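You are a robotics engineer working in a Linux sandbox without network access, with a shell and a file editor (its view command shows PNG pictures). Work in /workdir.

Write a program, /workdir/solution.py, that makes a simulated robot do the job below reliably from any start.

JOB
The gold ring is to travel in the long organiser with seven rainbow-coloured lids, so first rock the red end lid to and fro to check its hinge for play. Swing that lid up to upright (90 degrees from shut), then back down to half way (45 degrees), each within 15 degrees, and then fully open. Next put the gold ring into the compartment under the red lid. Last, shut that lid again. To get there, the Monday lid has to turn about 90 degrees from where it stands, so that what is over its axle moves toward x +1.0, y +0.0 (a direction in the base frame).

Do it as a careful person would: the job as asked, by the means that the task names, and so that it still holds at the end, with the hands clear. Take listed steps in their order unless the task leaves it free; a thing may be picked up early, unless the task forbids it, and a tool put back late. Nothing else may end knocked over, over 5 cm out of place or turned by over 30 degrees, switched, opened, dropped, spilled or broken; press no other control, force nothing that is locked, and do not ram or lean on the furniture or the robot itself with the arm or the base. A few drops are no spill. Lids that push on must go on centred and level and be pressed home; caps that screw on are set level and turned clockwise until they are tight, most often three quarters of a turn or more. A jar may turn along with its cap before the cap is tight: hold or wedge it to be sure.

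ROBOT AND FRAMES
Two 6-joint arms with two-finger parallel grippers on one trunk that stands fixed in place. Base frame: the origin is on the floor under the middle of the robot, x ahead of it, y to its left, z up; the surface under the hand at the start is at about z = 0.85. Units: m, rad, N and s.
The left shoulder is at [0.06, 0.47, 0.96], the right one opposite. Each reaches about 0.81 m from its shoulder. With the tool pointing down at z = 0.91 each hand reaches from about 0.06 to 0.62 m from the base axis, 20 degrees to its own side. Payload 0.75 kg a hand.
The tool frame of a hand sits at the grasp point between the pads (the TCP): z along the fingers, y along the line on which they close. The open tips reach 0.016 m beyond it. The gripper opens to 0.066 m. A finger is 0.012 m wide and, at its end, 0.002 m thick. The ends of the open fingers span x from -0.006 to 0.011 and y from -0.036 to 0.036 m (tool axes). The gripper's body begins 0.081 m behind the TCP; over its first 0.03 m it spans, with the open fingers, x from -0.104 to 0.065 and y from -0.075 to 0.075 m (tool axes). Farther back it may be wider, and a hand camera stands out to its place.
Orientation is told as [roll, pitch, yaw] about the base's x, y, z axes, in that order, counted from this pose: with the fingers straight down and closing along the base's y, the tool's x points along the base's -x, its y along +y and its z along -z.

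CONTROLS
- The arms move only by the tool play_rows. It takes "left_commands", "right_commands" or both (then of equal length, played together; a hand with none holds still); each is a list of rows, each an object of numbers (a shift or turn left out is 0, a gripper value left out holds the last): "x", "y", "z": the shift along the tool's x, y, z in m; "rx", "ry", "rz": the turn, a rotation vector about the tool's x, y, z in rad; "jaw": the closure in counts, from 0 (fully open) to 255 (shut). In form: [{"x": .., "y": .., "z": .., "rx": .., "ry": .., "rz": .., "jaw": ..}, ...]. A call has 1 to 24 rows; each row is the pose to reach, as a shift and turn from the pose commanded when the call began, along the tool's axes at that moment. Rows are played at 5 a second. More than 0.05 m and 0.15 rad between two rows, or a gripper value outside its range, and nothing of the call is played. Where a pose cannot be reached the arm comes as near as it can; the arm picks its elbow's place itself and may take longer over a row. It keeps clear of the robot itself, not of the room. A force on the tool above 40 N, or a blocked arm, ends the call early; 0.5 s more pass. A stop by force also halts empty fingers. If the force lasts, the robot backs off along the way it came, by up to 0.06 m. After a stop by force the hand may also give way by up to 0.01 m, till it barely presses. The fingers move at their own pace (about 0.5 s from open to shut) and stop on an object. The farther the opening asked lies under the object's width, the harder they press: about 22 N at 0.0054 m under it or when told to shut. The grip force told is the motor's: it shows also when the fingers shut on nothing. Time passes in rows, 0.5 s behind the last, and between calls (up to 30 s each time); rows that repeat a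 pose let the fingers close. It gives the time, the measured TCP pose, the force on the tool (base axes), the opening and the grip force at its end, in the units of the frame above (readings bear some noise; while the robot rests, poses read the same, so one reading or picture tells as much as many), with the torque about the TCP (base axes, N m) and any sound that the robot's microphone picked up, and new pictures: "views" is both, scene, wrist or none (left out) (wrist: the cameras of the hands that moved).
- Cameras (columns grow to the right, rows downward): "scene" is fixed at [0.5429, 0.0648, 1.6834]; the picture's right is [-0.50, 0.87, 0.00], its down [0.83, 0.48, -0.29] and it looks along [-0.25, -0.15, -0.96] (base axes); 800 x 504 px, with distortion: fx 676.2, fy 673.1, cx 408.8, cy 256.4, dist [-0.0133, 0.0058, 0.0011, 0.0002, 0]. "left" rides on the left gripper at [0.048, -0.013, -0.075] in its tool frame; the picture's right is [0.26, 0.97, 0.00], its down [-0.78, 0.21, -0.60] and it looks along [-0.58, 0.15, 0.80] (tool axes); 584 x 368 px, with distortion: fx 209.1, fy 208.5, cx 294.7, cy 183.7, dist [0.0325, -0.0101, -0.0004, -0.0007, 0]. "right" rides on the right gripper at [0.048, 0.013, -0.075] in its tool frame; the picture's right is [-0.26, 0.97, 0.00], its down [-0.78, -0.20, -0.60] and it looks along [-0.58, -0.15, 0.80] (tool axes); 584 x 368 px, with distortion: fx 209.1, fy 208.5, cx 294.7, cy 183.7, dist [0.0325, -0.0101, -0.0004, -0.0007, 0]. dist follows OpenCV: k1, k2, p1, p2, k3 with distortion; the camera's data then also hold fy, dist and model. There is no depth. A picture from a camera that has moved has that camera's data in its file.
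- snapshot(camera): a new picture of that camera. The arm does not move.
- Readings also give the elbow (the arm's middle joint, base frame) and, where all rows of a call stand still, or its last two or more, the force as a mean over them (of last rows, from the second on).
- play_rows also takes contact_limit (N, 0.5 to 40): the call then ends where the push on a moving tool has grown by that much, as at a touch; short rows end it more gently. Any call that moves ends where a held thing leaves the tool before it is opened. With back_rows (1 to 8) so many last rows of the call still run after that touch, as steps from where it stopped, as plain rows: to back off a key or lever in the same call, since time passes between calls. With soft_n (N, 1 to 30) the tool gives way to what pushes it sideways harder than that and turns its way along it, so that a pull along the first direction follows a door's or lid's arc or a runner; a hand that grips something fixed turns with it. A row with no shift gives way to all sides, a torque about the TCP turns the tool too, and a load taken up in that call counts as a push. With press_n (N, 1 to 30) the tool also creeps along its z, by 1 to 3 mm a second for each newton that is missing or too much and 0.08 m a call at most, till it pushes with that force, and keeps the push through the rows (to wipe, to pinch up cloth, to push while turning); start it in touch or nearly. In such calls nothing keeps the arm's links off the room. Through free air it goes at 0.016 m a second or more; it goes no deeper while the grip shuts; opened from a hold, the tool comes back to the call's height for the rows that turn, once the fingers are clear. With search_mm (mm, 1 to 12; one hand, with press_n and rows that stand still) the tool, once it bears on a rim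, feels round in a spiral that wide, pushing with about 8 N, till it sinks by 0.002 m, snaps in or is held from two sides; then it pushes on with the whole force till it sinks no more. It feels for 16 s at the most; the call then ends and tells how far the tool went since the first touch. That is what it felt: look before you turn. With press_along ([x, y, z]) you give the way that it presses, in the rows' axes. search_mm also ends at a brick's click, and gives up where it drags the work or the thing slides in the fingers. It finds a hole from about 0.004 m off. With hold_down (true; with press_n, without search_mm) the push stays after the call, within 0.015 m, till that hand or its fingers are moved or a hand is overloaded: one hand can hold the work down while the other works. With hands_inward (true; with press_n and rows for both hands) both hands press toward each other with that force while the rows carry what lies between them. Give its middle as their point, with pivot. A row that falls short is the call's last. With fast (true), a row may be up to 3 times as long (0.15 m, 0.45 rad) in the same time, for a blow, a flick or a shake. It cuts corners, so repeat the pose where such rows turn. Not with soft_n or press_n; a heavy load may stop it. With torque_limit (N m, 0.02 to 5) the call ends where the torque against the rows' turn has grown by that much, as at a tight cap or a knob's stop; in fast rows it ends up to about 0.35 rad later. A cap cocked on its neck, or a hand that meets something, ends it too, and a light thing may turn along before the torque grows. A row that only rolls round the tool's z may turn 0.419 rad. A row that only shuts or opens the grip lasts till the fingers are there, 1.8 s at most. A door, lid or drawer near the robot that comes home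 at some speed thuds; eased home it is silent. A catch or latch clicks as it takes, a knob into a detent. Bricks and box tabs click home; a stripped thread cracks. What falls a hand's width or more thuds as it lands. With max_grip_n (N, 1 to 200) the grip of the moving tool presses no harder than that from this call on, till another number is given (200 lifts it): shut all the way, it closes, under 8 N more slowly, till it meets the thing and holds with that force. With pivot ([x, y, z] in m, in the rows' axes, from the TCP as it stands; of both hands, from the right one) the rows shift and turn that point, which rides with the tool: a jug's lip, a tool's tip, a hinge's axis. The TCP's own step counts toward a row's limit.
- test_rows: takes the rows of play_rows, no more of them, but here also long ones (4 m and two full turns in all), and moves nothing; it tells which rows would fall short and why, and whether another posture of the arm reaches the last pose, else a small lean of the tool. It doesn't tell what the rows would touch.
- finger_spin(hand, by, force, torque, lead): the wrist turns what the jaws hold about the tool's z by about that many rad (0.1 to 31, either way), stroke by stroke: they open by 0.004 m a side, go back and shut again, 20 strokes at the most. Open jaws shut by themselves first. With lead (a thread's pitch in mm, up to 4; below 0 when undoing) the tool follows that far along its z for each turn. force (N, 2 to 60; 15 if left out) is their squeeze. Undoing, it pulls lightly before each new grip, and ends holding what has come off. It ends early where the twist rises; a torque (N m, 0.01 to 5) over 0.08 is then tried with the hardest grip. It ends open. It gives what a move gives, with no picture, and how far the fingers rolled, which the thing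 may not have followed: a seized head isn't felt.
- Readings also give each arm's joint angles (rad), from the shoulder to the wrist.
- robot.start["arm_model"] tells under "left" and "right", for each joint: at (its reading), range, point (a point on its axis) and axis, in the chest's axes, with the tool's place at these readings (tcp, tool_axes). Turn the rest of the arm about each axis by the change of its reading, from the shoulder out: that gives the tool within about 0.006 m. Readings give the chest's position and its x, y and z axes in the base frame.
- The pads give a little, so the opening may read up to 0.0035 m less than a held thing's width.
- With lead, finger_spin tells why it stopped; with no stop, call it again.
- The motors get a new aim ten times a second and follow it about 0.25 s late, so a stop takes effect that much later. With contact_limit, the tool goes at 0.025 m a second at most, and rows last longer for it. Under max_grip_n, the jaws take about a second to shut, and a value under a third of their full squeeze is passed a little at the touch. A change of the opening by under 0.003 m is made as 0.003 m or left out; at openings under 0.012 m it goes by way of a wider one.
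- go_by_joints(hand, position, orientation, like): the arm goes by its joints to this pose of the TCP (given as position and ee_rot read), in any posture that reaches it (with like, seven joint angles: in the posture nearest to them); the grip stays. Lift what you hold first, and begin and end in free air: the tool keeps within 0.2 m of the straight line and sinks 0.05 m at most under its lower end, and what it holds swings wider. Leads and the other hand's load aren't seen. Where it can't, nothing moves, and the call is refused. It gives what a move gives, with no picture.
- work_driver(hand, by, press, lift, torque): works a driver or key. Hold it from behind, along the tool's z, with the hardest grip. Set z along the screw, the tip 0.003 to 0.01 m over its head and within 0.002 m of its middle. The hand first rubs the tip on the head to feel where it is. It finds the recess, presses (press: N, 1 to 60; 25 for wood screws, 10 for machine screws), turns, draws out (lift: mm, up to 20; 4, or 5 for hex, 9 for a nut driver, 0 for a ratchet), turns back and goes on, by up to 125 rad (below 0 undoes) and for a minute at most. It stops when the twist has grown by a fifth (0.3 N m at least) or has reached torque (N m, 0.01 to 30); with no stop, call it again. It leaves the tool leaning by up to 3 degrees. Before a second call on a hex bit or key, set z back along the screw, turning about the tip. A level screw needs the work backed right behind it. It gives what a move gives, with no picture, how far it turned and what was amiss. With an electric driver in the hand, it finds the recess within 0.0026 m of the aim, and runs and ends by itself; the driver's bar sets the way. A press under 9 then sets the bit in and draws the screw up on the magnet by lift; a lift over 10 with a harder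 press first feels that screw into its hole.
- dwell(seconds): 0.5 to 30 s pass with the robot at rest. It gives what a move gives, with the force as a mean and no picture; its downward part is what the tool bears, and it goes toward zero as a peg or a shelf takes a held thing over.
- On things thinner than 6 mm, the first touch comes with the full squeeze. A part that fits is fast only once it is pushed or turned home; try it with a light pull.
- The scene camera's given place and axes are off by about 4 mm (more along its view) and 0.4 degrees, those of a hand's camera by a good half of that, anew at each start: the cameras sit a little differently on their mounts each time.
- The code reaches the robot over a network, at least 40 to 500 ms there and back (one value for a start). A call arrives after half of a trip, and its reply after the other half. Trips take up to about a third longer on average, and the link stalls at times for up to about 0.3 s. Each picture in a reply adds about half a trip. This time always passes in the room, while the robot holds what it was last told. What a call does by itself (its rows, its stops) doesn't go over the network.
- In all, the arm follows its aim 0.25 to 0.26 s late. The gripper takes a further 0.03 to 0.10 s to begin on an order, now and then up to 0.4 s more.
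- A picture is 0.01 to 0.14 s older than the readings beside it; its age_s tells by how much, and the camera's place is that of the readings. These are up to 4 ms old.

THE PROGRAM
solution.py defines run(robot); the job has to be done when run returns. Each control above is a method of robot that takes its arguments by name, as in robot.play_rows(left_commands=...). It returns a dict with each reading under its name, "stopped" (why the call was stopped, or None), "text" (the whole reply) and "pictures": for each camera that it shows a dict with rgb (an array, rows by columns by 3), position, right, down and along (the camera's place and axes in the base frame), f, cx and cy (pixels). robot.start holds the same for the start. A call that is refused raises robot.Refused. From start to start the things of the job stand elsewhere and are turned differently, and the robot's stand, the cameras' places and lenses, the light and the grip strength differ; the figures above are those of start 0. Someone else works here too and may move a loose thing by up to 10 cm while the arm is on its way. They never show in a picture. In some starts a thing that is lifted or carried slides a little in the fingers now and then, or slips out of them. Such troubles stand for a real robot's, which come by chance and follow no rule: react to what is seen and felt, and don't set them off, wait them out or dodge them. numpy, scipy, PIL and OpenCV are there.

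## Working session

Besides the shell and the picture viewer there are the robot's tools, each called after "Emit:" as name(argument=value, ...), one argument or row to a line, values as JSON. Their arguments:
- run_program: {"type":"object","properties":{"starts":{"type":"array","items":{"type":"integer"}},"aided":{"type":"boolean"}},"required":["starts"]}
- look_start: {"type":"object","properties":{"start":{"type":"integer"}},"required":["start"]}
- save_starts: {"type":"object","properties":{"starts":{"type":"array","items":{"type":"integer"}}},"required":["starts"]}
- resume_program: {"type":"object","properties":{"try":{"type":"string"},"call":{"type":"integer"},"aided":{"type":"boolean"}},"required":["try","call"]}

Start 0 reads:
time_s: 0.0
left_position: [0.2762, 0.0888, 1.089]
left_ee_rot: [0.011, 0.005, -0.002]
left_force: [0.2, -0.8, 0.1]
left_torque: [0.0, -0.02, 0.0]
left_grip_width: 0.066
left_finger_force: 0.0
left_joint angles: [1.054, 0.304, 0.0, 1.065, 0.0, 1.784, 1.052]
left_elbow: [0.1321, 0.343, 1.228]
right_position: [0.2723, -0.0996, 1.1051]
right_ee_rot: [-0.009, 0.007, 0.0]
right_force: [-0.3, 0.2, 0.4]
right_torque: [-0.04, 0.08, 0.02]
right_grip_width: 0.066
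right_finger_force: 0.0
right_joint angles: [1.049, 0.272, 0.0, 1.058, 0.002, 1.824, 1.049]
right_elbow: [0.1289, -0.35, 1.2329]
chest position: [0.0001, -0.0001, 0.96]
chest axes: [[1.0, 0.0, 0.0], [0.0, 1.0, 0.0], [0.0, 0.0, 1.0]]
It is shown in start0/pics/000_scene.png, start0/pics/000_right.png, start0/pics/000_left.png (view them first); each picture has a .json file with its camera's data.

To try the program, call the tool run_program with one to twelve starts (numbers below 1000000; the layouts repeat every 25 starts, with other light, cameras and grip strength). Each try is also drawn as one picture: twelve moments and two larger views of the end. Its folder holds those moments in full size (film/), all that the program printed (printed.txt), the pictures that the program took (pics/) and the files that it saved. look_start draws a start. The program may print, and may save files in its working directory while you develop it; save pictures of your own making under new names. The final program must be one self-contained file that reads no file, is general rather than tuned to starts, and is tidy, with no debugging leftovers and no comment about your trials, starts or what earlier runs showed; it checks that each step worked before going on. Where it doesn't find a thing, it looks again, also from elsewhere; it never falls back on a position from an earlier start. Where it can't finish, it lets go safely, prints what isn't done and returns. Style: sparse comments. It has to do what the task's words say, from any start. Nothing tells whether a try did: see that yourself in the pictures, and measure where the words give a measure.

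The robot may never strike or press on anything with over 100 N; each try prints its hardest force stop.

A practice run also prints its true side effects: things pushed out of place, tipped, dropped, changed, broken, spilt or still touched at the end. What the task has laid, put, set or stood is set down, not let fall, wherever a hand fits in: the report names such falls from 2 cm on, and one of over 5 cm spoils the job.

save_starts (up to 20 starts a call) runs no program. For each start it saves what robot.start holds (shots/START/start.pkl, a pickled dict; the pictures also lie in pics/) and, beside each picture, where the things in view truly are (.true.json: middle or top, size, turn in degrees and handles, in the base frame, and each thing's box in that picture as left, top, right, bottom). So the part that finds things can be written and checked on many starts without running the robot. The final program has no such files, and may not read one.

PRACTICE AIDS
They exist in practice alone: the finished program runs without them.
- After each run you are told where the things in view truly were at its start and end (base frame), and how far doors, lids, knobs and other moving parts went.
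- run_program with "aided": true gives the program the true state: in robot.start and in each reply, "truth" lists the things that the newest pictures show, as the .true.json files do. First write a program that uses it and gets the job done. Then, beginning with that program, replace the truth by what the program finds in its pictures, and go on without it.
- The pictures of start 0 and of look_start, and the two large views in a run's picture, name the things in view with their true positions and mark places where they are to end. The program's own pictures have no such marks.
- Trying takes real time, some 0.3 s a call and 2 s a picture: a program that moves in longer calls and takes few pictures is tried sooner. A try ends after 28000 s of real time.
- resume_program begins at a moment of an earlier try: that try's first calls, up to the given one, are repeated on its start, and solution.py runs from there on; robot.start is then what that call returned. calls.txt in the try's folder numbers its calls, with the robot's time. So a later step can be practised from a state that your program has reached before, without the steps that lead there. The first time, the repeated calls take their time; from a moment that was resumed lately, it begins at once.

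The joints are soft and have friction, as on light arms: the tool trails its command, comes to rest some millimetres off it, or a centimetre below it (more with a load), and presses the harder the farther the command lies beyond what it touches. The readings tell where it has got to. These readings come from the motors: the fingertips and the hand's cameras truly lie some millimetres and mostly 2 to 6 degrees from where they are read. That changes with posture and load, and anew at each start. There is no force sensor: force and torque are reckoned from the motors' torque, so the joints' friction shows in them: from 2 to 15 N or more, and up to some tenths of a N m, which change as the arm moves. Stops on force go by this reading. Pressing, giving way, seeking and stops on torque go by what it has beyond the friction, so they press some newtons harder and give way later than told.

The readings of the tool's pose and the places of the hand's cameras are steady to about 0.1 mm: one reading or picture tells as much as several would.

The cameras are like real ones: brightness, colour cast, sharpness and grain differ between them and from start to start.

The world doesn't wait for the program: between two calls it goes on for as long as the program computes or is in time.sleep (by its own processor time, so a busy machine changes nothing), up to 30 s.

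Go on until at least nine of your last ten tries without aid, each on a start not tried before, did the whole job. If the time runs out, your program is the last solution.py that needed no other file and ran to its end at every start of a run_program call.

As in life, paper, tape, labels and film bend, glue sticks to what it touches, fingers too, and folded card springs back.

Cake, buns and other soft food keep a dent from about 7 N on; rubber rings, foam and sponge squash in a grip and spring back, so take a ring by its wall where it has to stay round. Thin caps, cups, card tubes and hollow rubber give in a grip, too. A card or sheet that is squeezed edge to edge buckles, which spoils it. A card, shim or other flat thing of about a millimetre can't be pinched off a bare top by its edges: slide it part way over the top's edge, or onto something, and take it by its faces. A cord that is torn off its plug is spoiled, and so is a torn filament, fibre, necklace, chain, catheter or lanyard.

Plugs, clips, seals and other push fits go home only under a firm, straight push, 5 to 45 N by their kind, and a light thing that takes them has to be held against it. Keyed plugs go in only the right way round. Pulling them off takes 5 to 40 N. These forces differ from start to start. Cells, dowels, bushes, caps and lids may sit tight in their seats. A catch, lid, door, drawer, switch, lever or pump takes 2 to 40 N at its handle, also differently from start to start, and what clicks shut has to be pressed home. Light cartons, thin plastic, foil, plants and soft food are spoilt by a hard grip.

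```bash
cd /workdir; ls -laR . | head -50; cat start0/pics/*.json; nproc; free -g; python3 -V; pip list 2>/dev/null | head -50
```

```text
.:
total 16
drwxr-xr-x  4 agent agent 4096 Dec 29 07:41 .
drwxr-xr-x 22 root  root  4096 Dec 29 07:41 ..
drwxr-xr-x  2 agent agent 4096 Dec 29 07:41 pics
drwxr-xr-x  3 agent agent 4096 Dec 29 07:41 start0

./pics:
total 8
drwxr-xr-x 2 agent agent 4096 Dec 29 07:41 .
drwxr-xr-x 4 agent agent 4096 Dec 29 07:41 ..

./start0:
total 12
drwxr-xr-x 3 agent agent 4096 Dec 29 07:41 .
drwxr-xr-x 4 agent agent 4096 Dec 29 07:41 ..
drwxr-xr-x 2 agent agent 4096 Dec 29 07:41 pics

./start0/pics:
total 1160
drwxr-xr-x 2 agent agent   4096 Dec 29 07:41 .
drwxr-xr-x 3 agent agent   4096 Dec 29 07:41 ..
-rw-r--r-- 1 agent agent    278 Jan  1  1970 000_left.json
-rw-r--r-- 1 agent agent 255364 Jan  1  1970 000_left.png
-rw-r--r-- 1 agent agent    280 Jan  1  1970 000_right.json
-rw-r--r-- 1 agent agent 354705 Jan  1  1970 000_right.png
-rw-r--r-- 1 agent agent    273 Jan  1  1970 000_scene.json
-rw-r--r-- 1 agent agent 549125 Jan  1  1970 000_scene.png
{"position": [0.2289, 0.0753, 1.1647], "right": [-0.2538, 0.9672, 0.0094], "down": [0.7785, 0.1984, 0.5955], "along": [0.5741, 0.1584, -0.8033], "f": 209.1, "cx": 294.7, "cy": 183.7, "fy": 208.5, "dist": [0.0325, -0.0101, -0.0004, -0.0007, 0], "model": "radial", "age_s": 0.036}{"position": [0.2243, -0.0859, 1.1801], "right": [0.2562, 0.9665, -0.0116], "down": [0.7789, -0.1994, 0.5946], "along": [0.5723, -0.1614, -0.804], "f": 209.1, "cx": 294.7, "cy": 183.7, "fy": 208.5, "dist": [0.0325, -0.0101, -0.0004, -0.0007, 0], "model": "radial", "age_s": 0.051}{"position": [0.5429, 0.0648, 1.6834], "right": [-0.498, 0.8672, 0.0], "down": [0.829, 0.476, -0.2936], "along": [-0.2546, -0.1462, -0.9559], "f": 676.2,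 "cx": 408.8, "cy": 256.4, "fy": 673.1, "dist": [-0.0133, 0.0058, 0.0011, 0.0002, 0], "model": "radial", "age_s": 0.113}2
               total        used        free      shared  buff/cache   available
Mem:               3           0           3           0           0           3
Swap:              0           0           0
Python 3.13.15
```

View /workdir/start0/pics/000_scene.png

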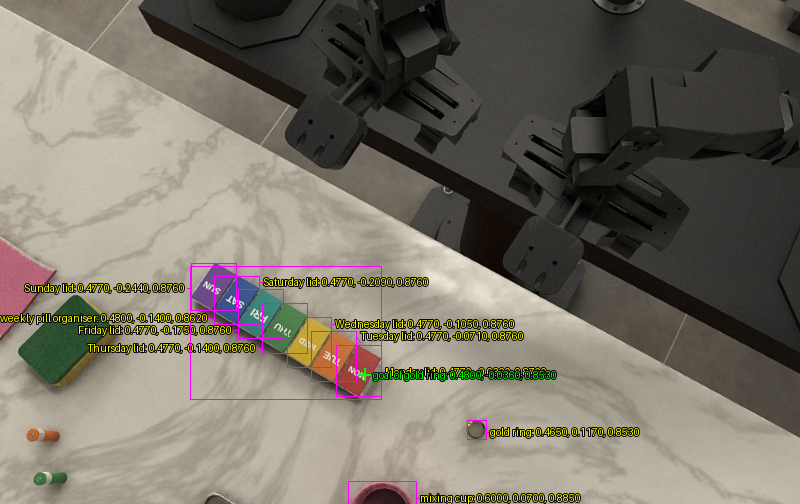

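View /workdir/start0/pics/000_right.png

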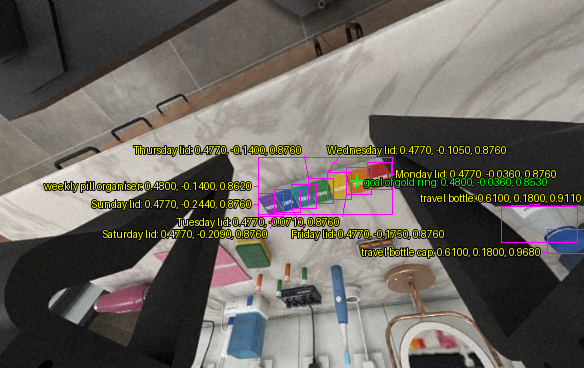

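View /workdir/start0/pics/000_left.png

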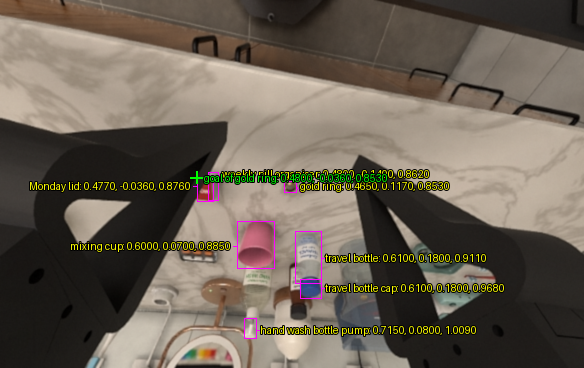

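Emit:
save_starts(
  starts=[0,1,2,3,4,5,6,7,8,9,10,11,12,13,14,15,16,17,18,19],
)

```text
shots/0: start.pkl, pics/000_scene.true.json, pics/000_right.true.json, pics/000_left.true.json
shots/1: start.pkl, pics/000_scene.true.json, pics/000_right.true.json, pics/000_left.true.json
shots/2: start.pkl, pics/000_scene.true.json, pics/000_right.true.json, pics/000_left.true.json
shots/3: start.pkl, pics/000_scene.true.json, pics/000_right.true.json, pics/000_left.true.json
shots/4: start.pkl, pics/000_scene.true.json, pics/000_right.true.json, pics/000_left.true.json
shots/5: start.pkl, pics/000_scene.true.json, pics/000_right.true.json, pics/000_left.true.json
shots/6: start.pkl, pics/000_scene.true.json, pics/000_right.true.json, pics/000_left.true.json
shots/7: start.pkl, pics/000_scene.true.json, pics/000_right.true.json, pics/000_left.true.json
shots/8: start.pkl, pics/000_scene.true.json, pics/000_right.true.json, pics/000_left.true.json
shots/9: start.pkl, pics/000_scene.true.json, pics/000_right.true.json, pics/000_left.true.json
shots/10: start.pkl, pics/000_scene.true.json, pics/000_right.true.json, pics/000_left.true.json
shots/11: start.pkl, pics/000_scene.true.json, pics/000_right.true.json, pics/000_left.true.json
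shots/12: start.pkl, pics/000_scene.true.json, pics/000_right.true.json, pics/000_left.true.json
shots/13: start.pkl, pics/000_scene.true.json, pics/000_right.true.json, pics/000_left.true.json
shots/14: start.pkl, pics/000_scene.true.json, pics/000_right.true.json, pics/000_left.true.json
shots/15: start.pkl, pics/000_scene.true.json, pics/000_right.true.json, pics/000_left.true.json
shots/16: start.pkl, pics/000_scene.true.json, pics/000_right.true.json, pics/000_left.true.json
shots/17: start.pkl, pics/000_scene.true.json, pics/000_right.true.json, pics/000_left.true.json
shots/18: start.pkl, pics/000_scene.true.json, pics/000_right.true.json, pics/000_left.true.json
shots/19: start.pkl, pics/000_scene.true.json, pics/000_right.true.json, pics/000_left.true.json
```

Emit:
look_start(
  start=1,
)

```text
time_s: 0.0
left_position: [0.262, 0.1246, 1.0891]
left_ee_rot: [0.009, 0.005, 0.0]
left_force: [-0.3, -0.2, 0.2]
left_torque: [0.03, 0.01, 0.02]
left_grip_width: 0.0659
left_finger_force: 0.0
left_joint angles: [1.042, 0.155, 0.0, 1.276, 0.0, 1.721, 1.04]
left_elbow: [0.1129, 0.3789, 1.247]
right_position: [0.3248, -0.1398, 1.0603]
right_ee_rot: [-0.007, 0.009, 0.001]
right_force: [0.4, 0.4, -0.3]
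right_torque: [-0.02, 0.0, 0.01]
right_grip_width: 0.0659
right_finger_force: 0.0
right_joint angles: [0.894, 0.23, 0.0, 1.269, 0.002, 1.655, 0.892]
right_elbow: [0.1391, -0.372, 1.2391]
chest position: [-0.0002, -0.0, 0.96]
chest axes: [[1.0, 0.0, 0.0], [0.0, 1.0, 0.0], [0.0, 0.0, 1.0]]
pictures: runs/002_start1/pics/000_scene.png, runs/002_start1/pics/000_right.png, runs/002_start1/pics/000_left.png
```

Emit:
save_starts(
  starts=[20,21,22,23,24,25,26,27,28,29,30,31,32,33,34,35,36,37,38,39],
)

```text
shots/20: start.pkl, pics/000_scene.true.json, pics/000_right.true.json, pics/000_left.true.json
shots/21: start.pkl, pics/000_scene.true.json, pics/000_right.true.json, pics/000_left.true.json
shots/22: start.pkl, pics/000_scene.true.json, pics/000_right.true.json, pics/000_left.true.json
shots/23: start.pkl, pics/000_scene.true.json, pics/000_right.true.json, pics/000_left.true.json
shots/24: start.pkl, pics/000_scene.true.json, pics/000_right.true.json, pics/000_left.true.json
shots/25: start.pkl, pics/000_scene.true.json, pics/000_right.true.json, pics/000_left.true.json
shots/26: start.pkl, pics/000_scene.true.json, pics/000_right.true.json, pics/000_left.true.json
shots/27: start.pkl, pics/000_scene.true.json, pics/000_right.true.json, pics/000_left.true.json
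shots/28: start.pkl, pics/000_scene.true.json, pics/000_right.true.json, pics/000_left.true.json
shots/29: start.pkl, pics/000_scene.true.json, pics/000_right.true.json, pics/000_left.true.json
shots/30: start.pkl, pics/000_scene.true.json, pics/000_right.true.json, pics/000_left.true.json
shots/31: start.pkl, pics/000_scene.true.json, pics/000_right.true.json, pics/000_left.true.json
shots/32: start.pkl, pics/000_scene.true.json, pics/000_right.true.json, pics/000_left.true.json
shots/33: start.pkl, pics/000_scene.true.json, pics/000_right.true.json, pics/000_left.true.json
shots/34: start.pkl, pics/000_scene.true.json, pics/000_right.true.json, pics/000_left.true.json
shots/35: start.pkl, pics/000_scene.true.json, pics/000_right.true.json, pics/000_left.true.json
shots/36: start.pkl, pics/000_scene.true.json, pics/000_right.true.json, pics/000_left.true.json
shots/37: start.pkl, pics/000_scene.true.json, pics/000_right.true.json, pics/000_left.true.json
shots/38: start.pkl, pics/000_scene.true.json, pics/000_right.true.json, pics/000_left.true.json
shots/39: start.pkl, pics/000_scene.true.json, pics/000_right.true.json, pics/000_left.true.json
```

```bash
cd /workdir; ls shots/0 shots/0/pics; cat shots/0/pics/000_scene.true.json; echo; cat shots/0/pics/000_left.true.json; echo; python3 -c "
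import pickle
d=pickle.load(open('shots/0/start.pkl','rb'))
for k,v in d.items():
    if k=='pictures':
        for c,p in v.items(): print(c,{a:(b if a!='rgb' else b.shape) for a,b in p.items()})
    else: print(k,repr(v))
"; python3 -c "import cv2,scipy,numpy,PIL; print(cv2.__version__,scipy.__version__,numpy.__version__,PIL.__version__)"; python3 -c "import matplotlib"; python3 -c "import mujoco"
```

```text
shots/0:
pics
start.pkl

shots/0/pics:
000_left.json
000_left.png
000_left.true.json
000_right.json
000_right.png
000_right.true.json
000_scene.json
000_scene.png
000_scene.true.json
{"time_s": 0.0, "things": [{"name": "Monday lid", "centre": [0.477, -0.036, 0.876], "handles": [[0.453, -0.036, 0.876]], "moves": "turns", "axis": [0.0, 1.0, 0.0], "pivot": [0.503, -0.036, 0.874], "now": -0.0, "shut_open": [0.0, 120.0], "box": [336, 345, 381, 396]}, {"name": "gold ring", "centre": [0.465, 0.117, 0.853], "size": [0.022, 0.021, 0.006], "yaw": 36.0, "tilt": 0, "foot_top_z": [0.85, 0.856], "box": [467, 420, 486, 439]}, {"name": "Monday compartment", "top": [0.48, -0.036, 0.853], "size": [0.028, 0.036], "yaw": -90.0}, {"name": "Wednesday lid", "centre": [0.477, -0.105, 0.876], "handles": [[0.453, -0.105, 0.876]], "moves": "turns", "axis": [0.0, 1.0, 0.0], "pivot": [0.503, -0.105, 0.874], "now": -0.0, "shut_open": [0.0, 120.0], "box": [287, 317, 331, 367]}, {"name": "Tuesday lid", "centre": [0.477, -0.071, 0.876], "handles": [[0.453, -0.071, 0.876]], "moves": "turns", "axis": [0.0, 1.0, 0.0], "pivot": [0.503, -0.071, 0.874], "now": -0.0, "shut_open": [0.0, 120.0], "box": [311, 331, 356, 381]}, {"name": "Thursday lid", "centre": [0.477, -0.14, 0.876], "handles": [[0.453, -0.14, 0.876]], "moves": "turns", "axis": [0.0, 1.0, 0.0], "pivot": [0.503, -0.14, 0.874], "now": -0.0,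 "shut_open": [0.0, 120.0], "box": [262, 303, 307, 353]}, {"name": "Friday lid", "centre": [0.477, -0.175, 0.876], "handles": [[0.453, -0.175, 0.876]], "moves": "turns", "axis": [0.0, 1.0, 0.0], "pivot": [0.503, -0.175, 0.874], "now": -0.0, "shut_open": [0.0, 120.0], "box": [238, 289, 283, 338]}, {"name": "weekly pill organiser", "centre": [0.48, -0.14, 0.862], "size": [0.245, 0.045, 0.024], "yaw": -90.0, "tilt": 0, "foot_top_z": [0.85, 0.874], "box": [190, 266, 381, 399]}, {"name": "Saturday lid", "centre": [0.477, -0.209, 0.876], "handles": [[0.453, -0.209, 0.876]], "moves": "turns", "axis": [0.0, 1.0, 0.0], "pivot": [0.503, -0.209, 0.874], "now": -0.0, "shut_open": [0.0, 120.0], "box": [214, 276, 259, 324]}, {"name": "Sunday lid", "centre": [0.477, -0.244, 0.876], "handles": [[0.453, -0.244, 0.876]], "moves": "turns", "axis": [0.0, 1.0, 0.0], "pivot": [0.503, -0.244, 0.874], "now": -0.0, "shut_open": [0.0, 120.0], "box": [191, 263, 236, 310]}, {"name": "travel bottle cap", "centre": [0.61, 0.18, 0.968], "size": [0.038, 0.038, 0.016], "yaw": -80.0, "tilt": 0, "foot_top_z": [0.96, 0.976]}, {"name": "mixing cup", "centre": [0.6, 0.07, 0.885], "size": [0.072, 0.068, 0.07], "yaw": -90.0, "tilt": 0, "foot_top_z": [0.85, 0.92], "box": [348, 481, 416, 516]}, {"name": "travel bottle", "centre": [0.61, 0.18, 0.911], "size": [0.052, 0.052, 0.123], "yaw": -80.0, "tilt": 0, "foot_top_z": [0.85, 0.973]}, {"name": "hand wash bottle pump", "centre": [0.715, 0.08, 1.009], "handles": [[0.72, 0.08, 1.015]], "moves": "slides", "axis": [0.0, 0.0, -1.0], "now": -0.0, "shut_open": [0.0, 0.012]}]}
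{"time_s": 0.0, "things": [{"name": "Monday lid", "centre": [0.477, -0.036, 0.876], "handles": [[0.453, -0.036, 0.876]], "moves": "turns", "axis": [0.0, 1.0, 0.0], "pivot": [0.503, -0.036, 0.874], "now": -0.0, "shut_open": [0.0, 120.0], "box": [197, 177, 213, 201]}, {"name": "gold ring", "centre": [0.465, 0.117, 0.853], "size": [0.022, 0.021, 0.006], "yaw": 36.0, "tilt": 0, "foot_top_z": [0.85, 0.856], "box": [284, 181, 296, 192]}, {"name": "Monday compartment", "top": [0.48, -0.036, 0.853], "size": [0.028, 0.036], "yaw": -90.0}, {"name": "Wednesday lid", "centre": [0.477, -0.105, 0.876], "handles": [[0.453, -0.105, 0.876]], "moves": "turns", "axis": [0.0, 1.0, 0.0], "pivot": [0.503, -0.105, 0.874], "now": -0.0, "shut_open": [0.0, 120.0]}, {"name": "Tuesday lid", "centre": [0.477, -0.071, 0.876], "handles": [[0.453, -0.071, 0.876]], "moves": "turns", "axis": [0.0, 1.0, 0.0], "pivot": [0.503, -0.071, 0.874], "now": -0.0, "shut_open": [0.0, 120.0]}, {"name": "Thursday lid", "centre": [0.477, -0.14, 0.876], "handles": [[0.453, -0.14, 0.876]], "moves": "turns", "axis": [0.0, 1.0, 0.0], "pivot": [0.503, -0.14, 0.874], "now": -0.0, "shut_open": [0.0, 120.0]}, {"name": "Friday lid", "centre": [0.477, -0.175, 0.876], "handles": [[0.453, -0.175, 0.876]], "moves": "turns", "axis": [0.0, 1.0, 0.0], "pivot": [0.503, -0.175, 0.874], "now": -0.0, "shut_open": [0.0, 120.0]}, {"name": "weekly pill organiser", "centre": [0.48, -0.14, 0.862], "size": [0.245, 0.045, 0.024], "yaw": -90.0, "tilt": 0, "foot_top_z": [0.85, 0.874], "box": [208, 172, 218, 200]}, {"name": "Saturday lid", "centre": [0.477, -0.209, 0.876], "handles": [[0.453, -0.209, 0.876]], "moves": "turns", "axis": [0.0, 1.0, 0.0], "pivot": [0.503, -0.209, 0.874], "now": -0.0, "shut_open": [0.0, 120.0]}, {"name": "Sunday lid", "centre":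 [0.477, -0.244, 0.876], "handles": [[0.453, -0.244, 0.876]], "moves": "turns", "axis": [0.0, 1.0, 0.0], "pivot": [0.503, -0.244, 0.874], "now": -0.0, "shut_open": [0.0, 120.0]}, {"name": "travel bottle cap", "centre": [0.61, 0.18, 0.968], "size": [0.038, 0.038, 0.016], "yaw": -80.0, "tilt": 0, "foot_top_z": [0.96, 0.976], "box": [300, 279, 321, 298]}, {"name": "mixing cup", "centre": [0.6, 0.07, 0.885], "size": [0.072, 0.068, 0.07], "yaw": -90.0, "tilt": 0, "foot_top_z": [0.85, 0.92], "box": [237, 221, 274, 268]}, {"name": "travel bottle", "centre": [0.61, 0.18, 0.911], "size": [0.052, 0.052, 0.123], "yaw": -80.0, "tilt": 0, "foot_top_z": [0.85, 0.973], "box": [295, 231, 321, 283]}, {"name": "hand wash bottle pump", "centre": [0.715, 0.08, 1.009], "handles": [[0.72, 0.08, 1.015]], "moves": "slides", "axis": [0.0, 0.0, -1.0], "now": -0.0, "shut_open": [0.0, 0.012], "box": [244, 318, 256, 338]}]}
stopped None
text 'time_s: 0.0\nleft_position: [0.2762, 0.0888, 1.089]\nleft_ee_rot: [0.011, 0.005, -0.002]\nleft_force: [0.2, -0.8, 0.1]\nleft_torque: [0.0, -0.02, 0.0]\nleft_grip_width: 0.066\nleft_finger_force: 0.0\nleft_joint angles: [1.054, 0.304, 0.0, 1.065, 0.0, 1.784, 1.052]\nleft_elbow: [0.1321, 0.343, 1.228]\nright_position: [0.2723, -0.0996, 1.1051]\nright_ee_rot: [-0.009, 0.007, 0.0]\nright_force: [-0.3, 0.2, 0.4]\nright_torque: [-0.04, 0.08, 0.02]\nright_grip_width: 0.066\nright_finger_force: 0.0\nright_joint angles: [1.049, 0.272, 0.0, 1.058, 0.002, 1.824, 1.049]\nright_elbow: [0.1289, -0.35, 1.2329]\nchest position: [0.0001, -0.0001, 0.96]\nchest axes: [[1.0, 0.0, 0.0], [0.0, 1.0, 0.0], [0.0, 0.0, 1.0]]'
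time_s 0.0
left_position [0.2762, 0.0888, 1.089]
left_ee_rot [0.011, 0.005, -0.002]
left_force [0.2, -0.8, 0.1]
left_torque [0.0, -0.02, 0.0]
left_grip_width 0.066
left_finger_force 0.0
left_joint angles [1.054, 0.304, 0.0, 1.065, 0.0, 1.784, 1.052]
left_elbow [0.1321, 0.343, 1.228]
right_position [0.2723, -0.0996, 1.1051]
right_ee_rot [-0.009, 0.007, 0.0]
right_force [-0.3, 0.2, 0.4]
right_torque [-0.04, 0.08, 0.02]
right_grip_width 0.066
right_finger_force 0.0
right_joint angles [1.049, 0.272, 0.0, 1.058, 0.002, 1.824, 1.049]
right_elbow [0.1289, -0.35, 1.2329]
chest position [0.0001, -0.0001, 0.96]
chest axes [[1.0, 0.0, 0.0], [0.0, 1.0, 0.0], [0.0, 0.0, 1.0]]
scene {'position': array([0.5429, 0.0648, 1.6834]), 'right': array([-0.498 ,  0.8672,  0.    ]), 'down': array([ 0.829 ,  0.476 , -0.2936]), 'along': array([-0.2546, -0.1462, -0.9559]), 'f': 676.2, 'cx': 408.8, 'cy': 256.4, 'fy': 673.1, 'dist': array([-0.0133,  0.0058,  0.0011,  0.0002,  0.    ]), 'model': 'radial', 'age_s': 0.113, 'rgb': (504, 800, 3)}
right {'position': array([ 0.2243, -0.0859,  1.1801]), 'right': array([ 0.2562,  0.9665, -0.0116]), 'down': array([ 0.7789, -0.1994,  0.5946]), 'along': array([ 0.5723, -0.1614, -0.804 ]), 'f': 209.1, 'cx': 294.7, 'cy': 183.7, 'fy': 208.5, 'dist': array([ 0.0325, -0.0101, -0.0004, -0.0007,  0.    ]), 'model': 'radial', 'age_s': 0.051, 'rgb': (368, 584, 3)}
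left {'position': array([0.2289, 0.0753, 1.1647]), 'right': array([-0.2538,  0.9672,  0.0094]), 'down': array([0.7785, 0.1984, 0.5955]), 'along': array([ 0.5741,  0.1584, -0.8033]), 'f': 209.1, 'cx': 294.7, 'cy': 183.7, 'fy': 208.5, 'dist': array([ 0.0325, -0.0101, -0.0004, -0.0007,  0.    ]), 'model': 'radial', 'age_s': 0.036, 'rgb': (368, 584, 3)}
arm_model {'left': {'at': [1.0547, 0.30386, 0.0, 1.06483, -0.00017, 1.78425, 1.05278], 'range': [[-3.05433, 3.05433], [-1.81514, 1.22173], [0.0, 0.0], [0.03491, 3.10669], [-3.05433, 3.05433], [-1.8326, 2.19911], [-3.05433, 3.05433]], 'point': [[0.06, 0.47, -0.048], [0.06, 0.47, 0.0], [0.06, 0.47, 0.0], [0.1323, 0.3425, 0.2684], [0.229, 0.1721, 0.3086], [0.2774, 0.0869, 0.3286], [0.2768, 0.0879, 0.2239]], 'axis': [[0.0, 0.0, -1.0], [0.8698, 0.4934, 0.0], [0.0, 0.0, 0.0], [0.8698, 0.4934, 0.0], [-0.4834, 0.8521, -0.2007], [0.8698, 0.4935, 0.0001], [0.0056, -0.0101, 0.9999]], 'slides': [False, False, False, False, False, False, False], 'tcp': [0.2763, 0.0889, 0.1289], 'tool_axes': [[-1.0, 0.0012, 0.0048], [0.0012, 0.9999, 0.0101], [-0.0048, 0.0101, -0.9999]]}, 'right': {'at': [1.04929, 0.27192, 0.0, 1.05715, 0.00175, 1.82439, 1.04859], 'range': [[-3.05433, 3.05433], [-1.81514, 1.22173], [0.0, 0.0], [0.03491, 3.10669], [-3.05433, 3.05433], [-1.8326, 2.19911], [-3.05433, 3.05433]], 'point': [[0.06, -0.47, -0.0481], [0.06, -0.47, 0.0], [0.06, -0.47, 0.0], [0.1287, -0.3504, 0.273], [0.2254, -0.182, 0.3209], [0.2738, -0.0978, 0.3448], [0.273, -0.0988, 0.2401]], 'axis': [[0.0, 0.0, 1.0], [-0.8671, 0.4982, 0.0], [0.0, 0.0, 0.0], [-0.8671, 0.4982, 0.0], [0.4837, 0.8419, 0.2394], [-0.8673, 0.4978, 0.0017], [-0.0074, -0.0094, -0.9999]], 'slides': [False, False, False, False, False, False, False], 'tcp': [0.2724, -0.0997, 0.1451], 'tool_axes':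 [[-1.0, -0.0004, 0.0066], [-0.0005, 1.0, -0.0093], [-0.0066, -0.0094, -0.9999]]}}
4.12.0 1.16.1 2.3.5 12.3.0Traceback (most recent call last):
  File "<string>", line 1, in <module>
    import matplotlib
ModuleNotFoundError: No module named 'matplotlib'
```

```bash
cd /workdir; python3 -c "
import json,pickle,numpy as np
for s in range(40):
    t={x['name']:x for x in json.load(open(f'shots/{s}/pics/000_scene.true.json'))['things']}
    d=pickle.load(open(f'shots/{s}/start.pkl','rb'))
    o=t.get('weekly pill organiser',{}); r=t.get('gold ring',{}); m=t.get('Monday lid',{})
    print(s,o.get('centre'),o.get('size'),o.get('yaw'),'| lid',m.get('centre'),m.get('handles'),m.get('pivot'),m.get('shut_open'),m.get('now'),'| ring',r.get('centre'),r.get('size'),r.get('tilt'),'box' in r, '| cam',d['pictures']['scene']['position'], [k for k in t if 'day' not in k and 'ring' not in k and 'organ' not in k])
"
python3 -c "
from PIL import Image
for k in range(0,25,6):
    W=Image.new('RGB',(1600,1512))
    for i in range(6):
        W.paste(Image.open(f'shots/{k+i}/pics/000_scene.png'),((i%2)*800,(i//2)*504))
    W.save(f'pics/m{k}.png')
"
```

```text
0 [0.48, -0.14, 0.862] [0.245, 0.045, 0.024] -90.0 | lid [0.477, -0.036, 0.876] [[0.453, -0.036, 0.876]] [0.503, -0.036, 0.874] [0.0, 120.0] -0.0 | ring [0.465, 0.117, 0.853] [0.022, 0.021, 0.006] 0 True | cam [0.5429 0.0648 1.6834] ['travel bottle cap', 'mixing cup', 'travel bottle', 'hand wash bottle pump']
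1 [0.48, -0.14, 0.862] [0.245, 0.045, 0.024] -90.0 | lid [0.477, -0.036, 0.876] [[0.453, -0.036, 0.876]] [0.503, -0.036, 0.874] [0.0, 120.0] -0.0 | ring [0.454, 0.111, 0.853] [0.022, 0.021, 0.006] 0 True | cam [0.5681 0.0023 1.6777] ['travel bottle cap', 'mixing cup', 'travel bottle', 'sponge', 'vitamin caplet']
2 [0.53, -0.14, 0.862] [0.245, 0.045, 0.024] -90.0 | lid [0.527, -0.036, 0.876] [[0.503, -0.036, 0.876]] [0.553, -0.036, 0.874] [0.0, 120.0] -0.0 | ring [0.426, 0.054, 0.853] [0.022, 0.021, 0.006] 0 True | cam [0.551  0.2197 1.6492] ['travel bottle cap', 'mixing cup', 'travel bottle']
3 [0.53, -0.14, 0.862] [0.245, 0.045, 0.024] -90.0 | lid [0.527, -0.036, 0.876] [[0.503, -0.036, 0.876]] [0.553, -0.036, 0.874] [0.0, 120.0] -0.0 | ring [0.348, -0.086, 0.853] [0.022, 0.021, 0.006] 0 True | cam [ 0.5152 -0.0423  1.6929] ['travel bottle cap', 'mixing cup', 'travel bottle', 'sponge']
4 [0.48, -0.14, 0.862] [0.245, 0.045, 0.024] -90.0 | lid [0.477, -0.036, 0.876] [[0.453, -0.036, 0.876]] [0.503, -0.036, 0.874] [0.0, 120.0] -0.0 | ring [0.3, -0.036, 0.853] [0.022, 0.021, 0.006] 0 True | cam [0.3305 0.0256 1.6982] ['travel bottle cap', 'mixing cup', 'travel bottle', 'sponge', 'vitamin caplet']
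5 [0.48, -0.14, 0.862] [0.245, 0.045, 0.024] -90.0 | lid [0.477, -0.036, 0.876] [[0.453, -0.036, 0.876]] [0.503, -0.036, 0.874] [0.0, 120.0] -0.0 | ring [0.384, 0.015, 0.853] [0.022, 0.021, 0.006] 0 True | cam [ 0.5128 -0.1242  1.678 ] ['travel bottle cap', 'mixing cup', 'travel bottle', 'sponge', 'vitamin caplet']
6 [0.43, -0.19, 0.862] [0.245, 0.045, 0.024] -90.0 | lid [0.427, -0.086, 0.876] [[0.403, -0.086, 0.876]] [0.453, -0.086, 0.874] [0.0, 120.0] -0.0 | ring [0.48, -0.049, 0.853] [0.022, 0.021, 0.006] 0 True | cam [ 0.5347 -0.1736  1.6847] ['travel bottle cap', 'mixing cup', 'travel bottle', 'sponge', 'hand wash bottle pump', 'toothbrush head']
7 [0.48, -0.14, 0.862] [0.245, 0.045, 0.024] -90.0 | lid [0.477, -0.036, 0.876] [[0.453, -0.036, 0.876]] [0.503, -0.036, 0.874] [0.0, 120.0] -0.0 | ring [0.31, -0.05, 0.853] [0.022, 0.021, 0.006] 0 True | cam [ 0.4201 -0.0483  1.6998] ['travel bottle cap', 'mixing cup', 'travel bottle', 'hand wash bottle pump']
8 [0.48, -0.09, 0.862] [0.245, 0.045, 0.024] -90.0 | lid [0.477, 0.014, 0.876] [[0.453, 0.014, 0.876]] [0.503, 0.014, 0.874] [0.0, 120.0] -0.0 | ring [0.409, 0.124, 0.853] [0.022, 0.021, 0.006] 0 True | cam [0.4775 0.109  1.689 ] ['travel bottle cap', 'mixing cup', 'travel bottle', 'hand wash bottle pump', 'hand wash bottle']
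9 [0.48, -0.14, 0.862] [0.245, 0.045, 0.024] -90.0 | lid [0.477, -0.036, 0.876] [[0.453, -0.036, 0.876]] [0.503, -0.036, 0.874] [0.0, 120.0] -0.0 | ring [0.425, 0.129, 0.853] [0.022, 0.021, 0.006] 0 True | cam [ 0.3969 -0.0444  1.704 ] ['travel bottle cap', 'mixing cup', 'travel bottle', 'sponge', 'vitamin caplet']
10 [0.53, -0.14, 0.862] [0.245, 0.045, 0.024] -90.0 | lid [0.527, -0.036, 0.876] [[0.503, -0.036, 0.876]] [0.553, -0.036, 0.874] [0.0, 120.0] -0.0 | ring [0.358, -0.117, 0.853] [0.022, 0.021, 0.006] 0 True | cam [0.5807 0.0132 1.6765] ['travel bottle cap', 'mixing cup', 'travel bottle']
11 [0.48, -0.19, 0.862] [0.245, 0.045, 0.024] -90.0 | lid [0.477, -0.086, 0.876] [[0.453, -0.086, 0.876]] [0.503, -0.086, 0.874] [0.0, 120.0] -0.0 | ring [0.384, -0.096, 0.853] [0.022, 0.021, 0.006] 0 True | cam [ 0.1811 -0.0891  1.6737] ['travel bottle cap', 'mixing cup', 'travel bottle', 'sponge', 'vitamin caplet']
12 [0.48, -0.19, 0.862] [0.245, 0.045, 0.024] -90.0 | lid [0.477, -0.086, 0.876] [[0.453, -0.086, 0.876]] [0.503, -0.086, 0.874] [0.0, 120.0] -0.0 | ring [0.421, -0.072, 0.853] [0.022, 0.021, 0.006] 0 True | cam [0.2736 0.0488 1.6786] ['travel bottle cap', 'mixing cup', 'travel bottle', 'sponge', 'vitamin caplet']
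13 [0.53, -0.14, 0.862] [0.245, 0.045, 0.024] -90.0 | lid [0.527, -0.036, 0.876] [[0.503, -0.036, 0.876]] [0.553, -0.036, 0.874] [0.0, 120.0] -0.0 | ring [0.368, -0.011, 0.853] [0.022, 0.021, 0.006] 0 True | cam [ 0.3027 -0.0388  1.6932] ['travel bottle cap', 'mixing cup', 'travel bottle']
14 [0.48, -0.09, 0.862] [0.245, 0.045, 0.024] -90.0 | lid [0.477, 0.014, 0.876] [[0.453, 0.014, 0.876]] [0.504, 0.014, 0.874] [0.0, 120.0] -0.0 | ring [0.312, 0.002, 0.853] [0.022, 0.021, 0.006] 0 True | cam [0.5184 0.119  1.6789] ['travel bottle cap', 'mixing cup', 'travel bottle', 'hand wash bottle pump', 'lavender oil bottle cap']
15 [0.53, -0.14, 0.862] [0.245, 0.045, 0.024] -90.0 | lid [0.527, -0.036, 0.876] [[0.503, -0.036, 0.876]] [0.553, -0.036, 0.874] [0.0, 120.0] -0.0 | ring [0.477, -0.009, 0.853] [0.022, 0.021, 0.006] 0 True | cam [ 0.4974 -0.0962  1.6924] ['travel bottle cap', 'mixing cup', 'travel bottle']
16 [0.48, -0.09, 0.862] [0.245, 0.045, 0.024] -90.0 | lid [0.477, 0.014, 0.876] [[0.453, 0.014, 0.876]] [0.503, 0.014, 0.874] [0.0, 120.0] -0.0 | ring [0.458, 0.077, 0.853] [0.022, 0.021, 0.006] 0 True | cam [0.5774 0.0328 1.6647] ['travel bottle cap', 'mixing cup', 'travel bottle', 'hand wash bottle pump', 'hand wash bottle']
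17 [0.53, -0.09, 0.862] [0.245, 0.045, 0.024] -90.0 | lid [0.527, 0.014, 0.876] [[0.503, 0.014, 0.876]] [0.554, 0.014, 0.874] [0.0, 120.0] -0.0 | ring [0.523, 0.136, 0.853] [0.022, 0.021, 0.006] 0 True | cam [0.5801 0.1119 1.6811] ['travel bottle cap', 'mixing cup', 'travel bottle']
18 [0.48, -0.14, 0.862] [0.245, 0.045, 0.024] -90.0 | lid [0.477, -0.036, 0.876] [[0.453, -0.036, 0.876]] [0.503, -0.036, 0.874] [0.0, 120.0] -0.0 | ring [0.346, -0.13, 0.853] [0.022, 0.021, 0.006] 0 True | cam [ 0.4312 -0.0558  1.6963] ['travel bottle cap', 'mixing cup', 'travel bottle', 'hand wash bottle pump', 'sponge']
19 [0.43, -0.09, 0.862] [0.245, 0.045, 0.024] -90.0 | lid [0.427, 0.014, 0.876] [[0.403, 0.014, 0.876]] [0.453, 0.014, 0.874] [0.0, 120.0] -0.0 | ring [0.318, 0.017, 0.853] [0.022, 0.021, 0.006] 0 True | cam [0.1493 0.0669 1.6781] ['travel bottle cap', 'mixing cup', 'travel bottle', 'hand wash bottle pump', 'lavender oil bottle cap']
20 [0.43, -0.14, 0.862] [0.245, 0.045, 0.024] -90.0 | lid [0.427, -0.036, 0.876] [[0.403, -0.036, 0.876]] [0.453, -0.036, 0.874] [0.0, 120.0] -0.0 | ring [0.352, 0.014, 0.853] [0.022, 0.021, 0.006] 0 True | cam [ 0.1411 -0.0388  1.6781] ['travel bottle cap', 'sponge', 'mixing cup', 'travel bottle', 'vitamin caplet', 'toothbrush head']
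21 [0.43, -0.19, 0.862] [0.245, 0.045, 0.024] -90.0 | lid [0.427, -0.086, 0.876] [[0.403, -0.086, 0.876]] [0.453, -0.086, 0.874] [0.0, 120.0] -0.0 | ring [0.319, -0.088, 0.853] [0.022, 0.021, 0.006] 0 True | cam [ 0.1341 -0.0995  1.674 ] ['travel bottle cap', 'travel bottle', 'mixing cup', 'sponge', 'hand wash bottle pump']
22 [0.48, -0.09, 0.862] [0.245, 0.045, 0.024] -90.0 | lid [0.477, 0.014, 0.876] [[0.453, 0.014, 0.876]] [0.504, 0.014, 0.874] [0.0, 120.0] -0.0 | ring [0.315, 0.027, 0.853] [0.022, 0.021, 0.006] 0 True | cam [0.2737 0.0023 1.6944] ['travel bottle cap', 'mixing cup', 'travel bottle', 'hand wash bottle pump']
23 [0.43, -0.09, 0.862] [0.245, 0.045, 0.024] -90.0 | lid [0.427, 0.014, 0.876] [[0.403, 0.014, 0.876]] [0.454, 0.014, 0.874] [0.0, 120.0] -0.0 | ring [0.323, -0.003, 0.853] [0.022, 0.021, 0.006] 0 True | cam [ 0.2635 -0.0648  1.6976] ['travel bottle cap', 'mixing cup', 'sponge', 'travel bottle', 'vitamin caplet']
24 [0.53, -0.19, 0.862] [0.245, 0.045, 0.024] -90.0 | lid [0.527, -0.086, 0.876] [[0.503, -0.086, 0.876]] [0.553, -0.086, 0.874] [0.0, 120.0] -0.0 | ring [0.449, -0.098, 0.853] [0.022, 0.021, 0.006] 0 True | cam [ 0.3208 -0.1126  1.6945] ['travel bottle cap', 'mixing cup', 'travel bottle']
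25 [0.48, -0.14, 0.862] [0.245, 0.045, 0.024] -90.0 | lid [0.477, -0.036, 0.876] [[0.453, -0.036, 0.876]] [0.503, -0.036, 0.874] [0.0, 120.0] -0.0 | ring [0.465, 0.117, 0.853] [0.022, 0.021, 0.006] 0 True | cam [ 0.6314 -0.0401  1.662 ] ['travel bottle cap', 'travel bottle', 'mixing cup', 'hand wash bottle pump', 'sponge']
26 [0.48, -0.14, 0.862] [0.245, 0.045, 0.024] -90.0 | lid [0.477, -0.036, 0.876] [[0.453, -0.036, 0.876]] [0.503, -0.036, 0.874] [0.0, 120.0] -0.0 | ring [0.454, 0.111, 0.853] [0.022, 0.021, 0.006] 0 True | cam [0.4904 0.1729 1.6749] ['travel bottle cap', 'mixing cup', 'travel bottle', 'hand wash bottle pump']
27 [0.53, -0.14, 0.862] [0.245, 0.045, 0.024] -90.0 | lid [0.527, -0.036, 0.876] [[0.503, -0.036, 0.876]] [0.553, -0.036, 0.874] [0.0, 120.0] -0.0 | ring [0.426, 0.054, 0.853] [0.022, 0.021, 0.006] 0 True | cam [ 0.31   -0.1038  1.6898] ['travel bottle cap', 'mixing cup', 'travel bottle']
28 [0.53, -0.14, 0.862] [0.245, 0.045, 0.024] -90.0 | lid [0.527, -0.036, 0.876] [[0.503, -0.036, 0.876]] [0.553, -0.036, 0.874] [0.0, 120.0] -0.0 | ring [0.348, -0.086, 0.853] [0.022, 0.021, 0.006] 0 True | cam [ 0.5903 -0.0045  1.6742] ['travel bottle cap', 'mixing cup', 'travel bottle']
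29 [0.48, -0.14, 0.862] [0.245, 0.045, 0.024] -90.0 | lid [0.477, -0.036, 0.876] [[0.453, -0.036, 0.876]] [0.503, -0.036, 0.874] [0.0, 120.0] -0.0 | ring [0.3, -0.036, 0.853] [0.022, 0.021, 0.006] 0 True | cam [ 0.5108 -0.1998  1.6612] ['travel bottle cap', 'mixing cup', 'travel bottle', 'hand wash bottle pump']
30 [0.48, -0.14, 0.862] [0.245, 0.045, 0.024] -90.0 | lid [0.477, -0.036, 0.876] [[0.453, -0.036, 0.876]] [0.503, -0.036, 0.874] [0.0, 120.0] -0.0 | ring [0.384, 0.015, 0.853] [0.022, 0.021, 0.006] 0 True | cam [ 0.3622 -0.0112  1.6985] ['travel bottle cap', 'sponge', 'mixing cup', 'travel bottle', 'vitamin caplet']
31 [0.43, -0.19, 0.862] [0.245, 0.045, 0.024] -90.0 | lid [0.427, -0.086, 0.876] [[0.403, -0.086, 0.876]] [0.453, -0.086, 0.874] [0.0, 120.0] -0.0 | ring [0.48, -0.049, 0.853] [0.022, 0.021, 0.006] 0 True | cam [ 0.5871 -0.0073  1.6654] ['travel bottle cap', 'travel bottle', 'mixing cup', 'hand wash bottle pump', 'lavender oil bottle cap']
32 [0.48, -0.14, 0.862] [0.245, 0.045, 0.024] -90.0 | lid [0.477, -0.036, 0.876] [[0.453, -0.036, 0.876]] [0.503, -0.036, 0.874] [0.0, 120.0] -0.0 | ring [0.31, -0.05, 0.853] [0.022, 0.021, 0.006] 0 True | cam [ 0.4068 -0.0185  1.6989] ['travel bottle cap', 'mixing cup', 'travel bottle', 'sponge', 'vitamin caplet']
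33 [0.48, -0.09, 0.862] [0.245, 0.045, 0.024] -90.0 | lid [0.477, 0.014, 0.876] [[0.453, 0.014, 0.876]] [0.503, 0.014, 0.874] [0.0, 120.0] -0.0 | ring [0.409, 0.124, 0.853] [0.022, 0.021, 0.006] 0 True | cam [0.4868 0.0832 1.6922] ['travel bottle cap', 'travel bottle', 'mixing cup', 'hand wash bottle pump', 'lavender oil bottle cap']
34 [0.48, -0.14, 0.862] [0.245, 0.045, 0.024] -90.0 | lid [0.477, -0.036, 0.876] [[0.453, -0.036, 0.876]] [0.503, -0.036, 0.874] [0.0, 120.0] -0.0 | ring [0.425, 0.129, 0.853] [0.022, 0.021, 0.006] 0 True | cam [0.3036 0.0269 1.705 ] ['travel bottle cap', 'travel bottle', 'mixing cup', 'hand wash bottle pump', 'lavender oil bottle cap']
35 [0.53, -0.14, 0.862] [0.245, 0.045, 0.024] -90.0 | lid [0.527, -0.036, 0.876] [[0.503, -0.036, 0.876]] [0.553, -0.036, 0.874] [0.0, 120.0] -0.0 | ring [0.358, -0.117, 0.853] [0.022, 0.021, 0.006] 0 True | cam [ 0.5537 -0.2469  1.6494] ['travel bottle cap', 'mixing cup', 'travel bottle']
36 [0.48, -0.19, 0.862] [0.245, 0.045, 0.024] -90.0 | lid [0.477, -0.086, 0.876] [[0.453, -0.086, 0.876]] [0.503, -0.086, 0.874] [0.0, 120.0] -0.0 | ring [0.384, -0.096, 0.853] [0.022, 0.021, 0.006] 0 True | cam [ 0.3109 -0.0775  1.697 ] ['travel bottle cap', 'travel bottle', 'mixing cup', 'sponge', 'hand wash bottle pump']
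37 [0.48, -0.19, 0.862] [0.245, 0.045, 0.024] -90.0 | lid [0.477, -0.086, 0.876] [[0.453, -0.086, 0.876]] [0.503, -0.086, 0.874] [0.0, 120.0] -0.0 | ring [0.421, -0.072, 0.853] [0.022, 0.021, 0.006] 0 True | cam [0.293  0.0204 1.6863] ['travel bottle cap', 'mixing cup', 'travel bottle', 'sponge', 'vitamin caplet']
38 [0.53, -0.14, 0.862] [0.245, 0.045, 0.024] -90.0 | lid [0.527, -0.036, 0.876] [[0.503, -0.036, 0.876]] [0.553, -0.036, 0.874] [0.0, 120.0] -0.0 | ring [0.368, -0.011, 0.853] [0.022, 0.021, 0.006] 0 True | cam [ 0.4345 -0.0872  1.6983] ['travel bottle cap', 'mixing cup', 'travel bottle']
39 [0.48, -0.09, 0.862] [0.245, 0.045, 0.024] -90.0 | lid [0.477, 0.014, 0.876] [[0.453, 0.014, 0.876]] [0.504, 0.014, 0.874] [0.0, 120.0] -0.0 | ring [0.312, 0.002, 0.853] [0.022, 0.021, 0.006] 0 True | cam [0.4327 0.0308 1.6988] ['travel bottle cap', 'mixing cup', 'travel bottle', 'hand wash bottle pump', 'lavender oil bottle cap']
```

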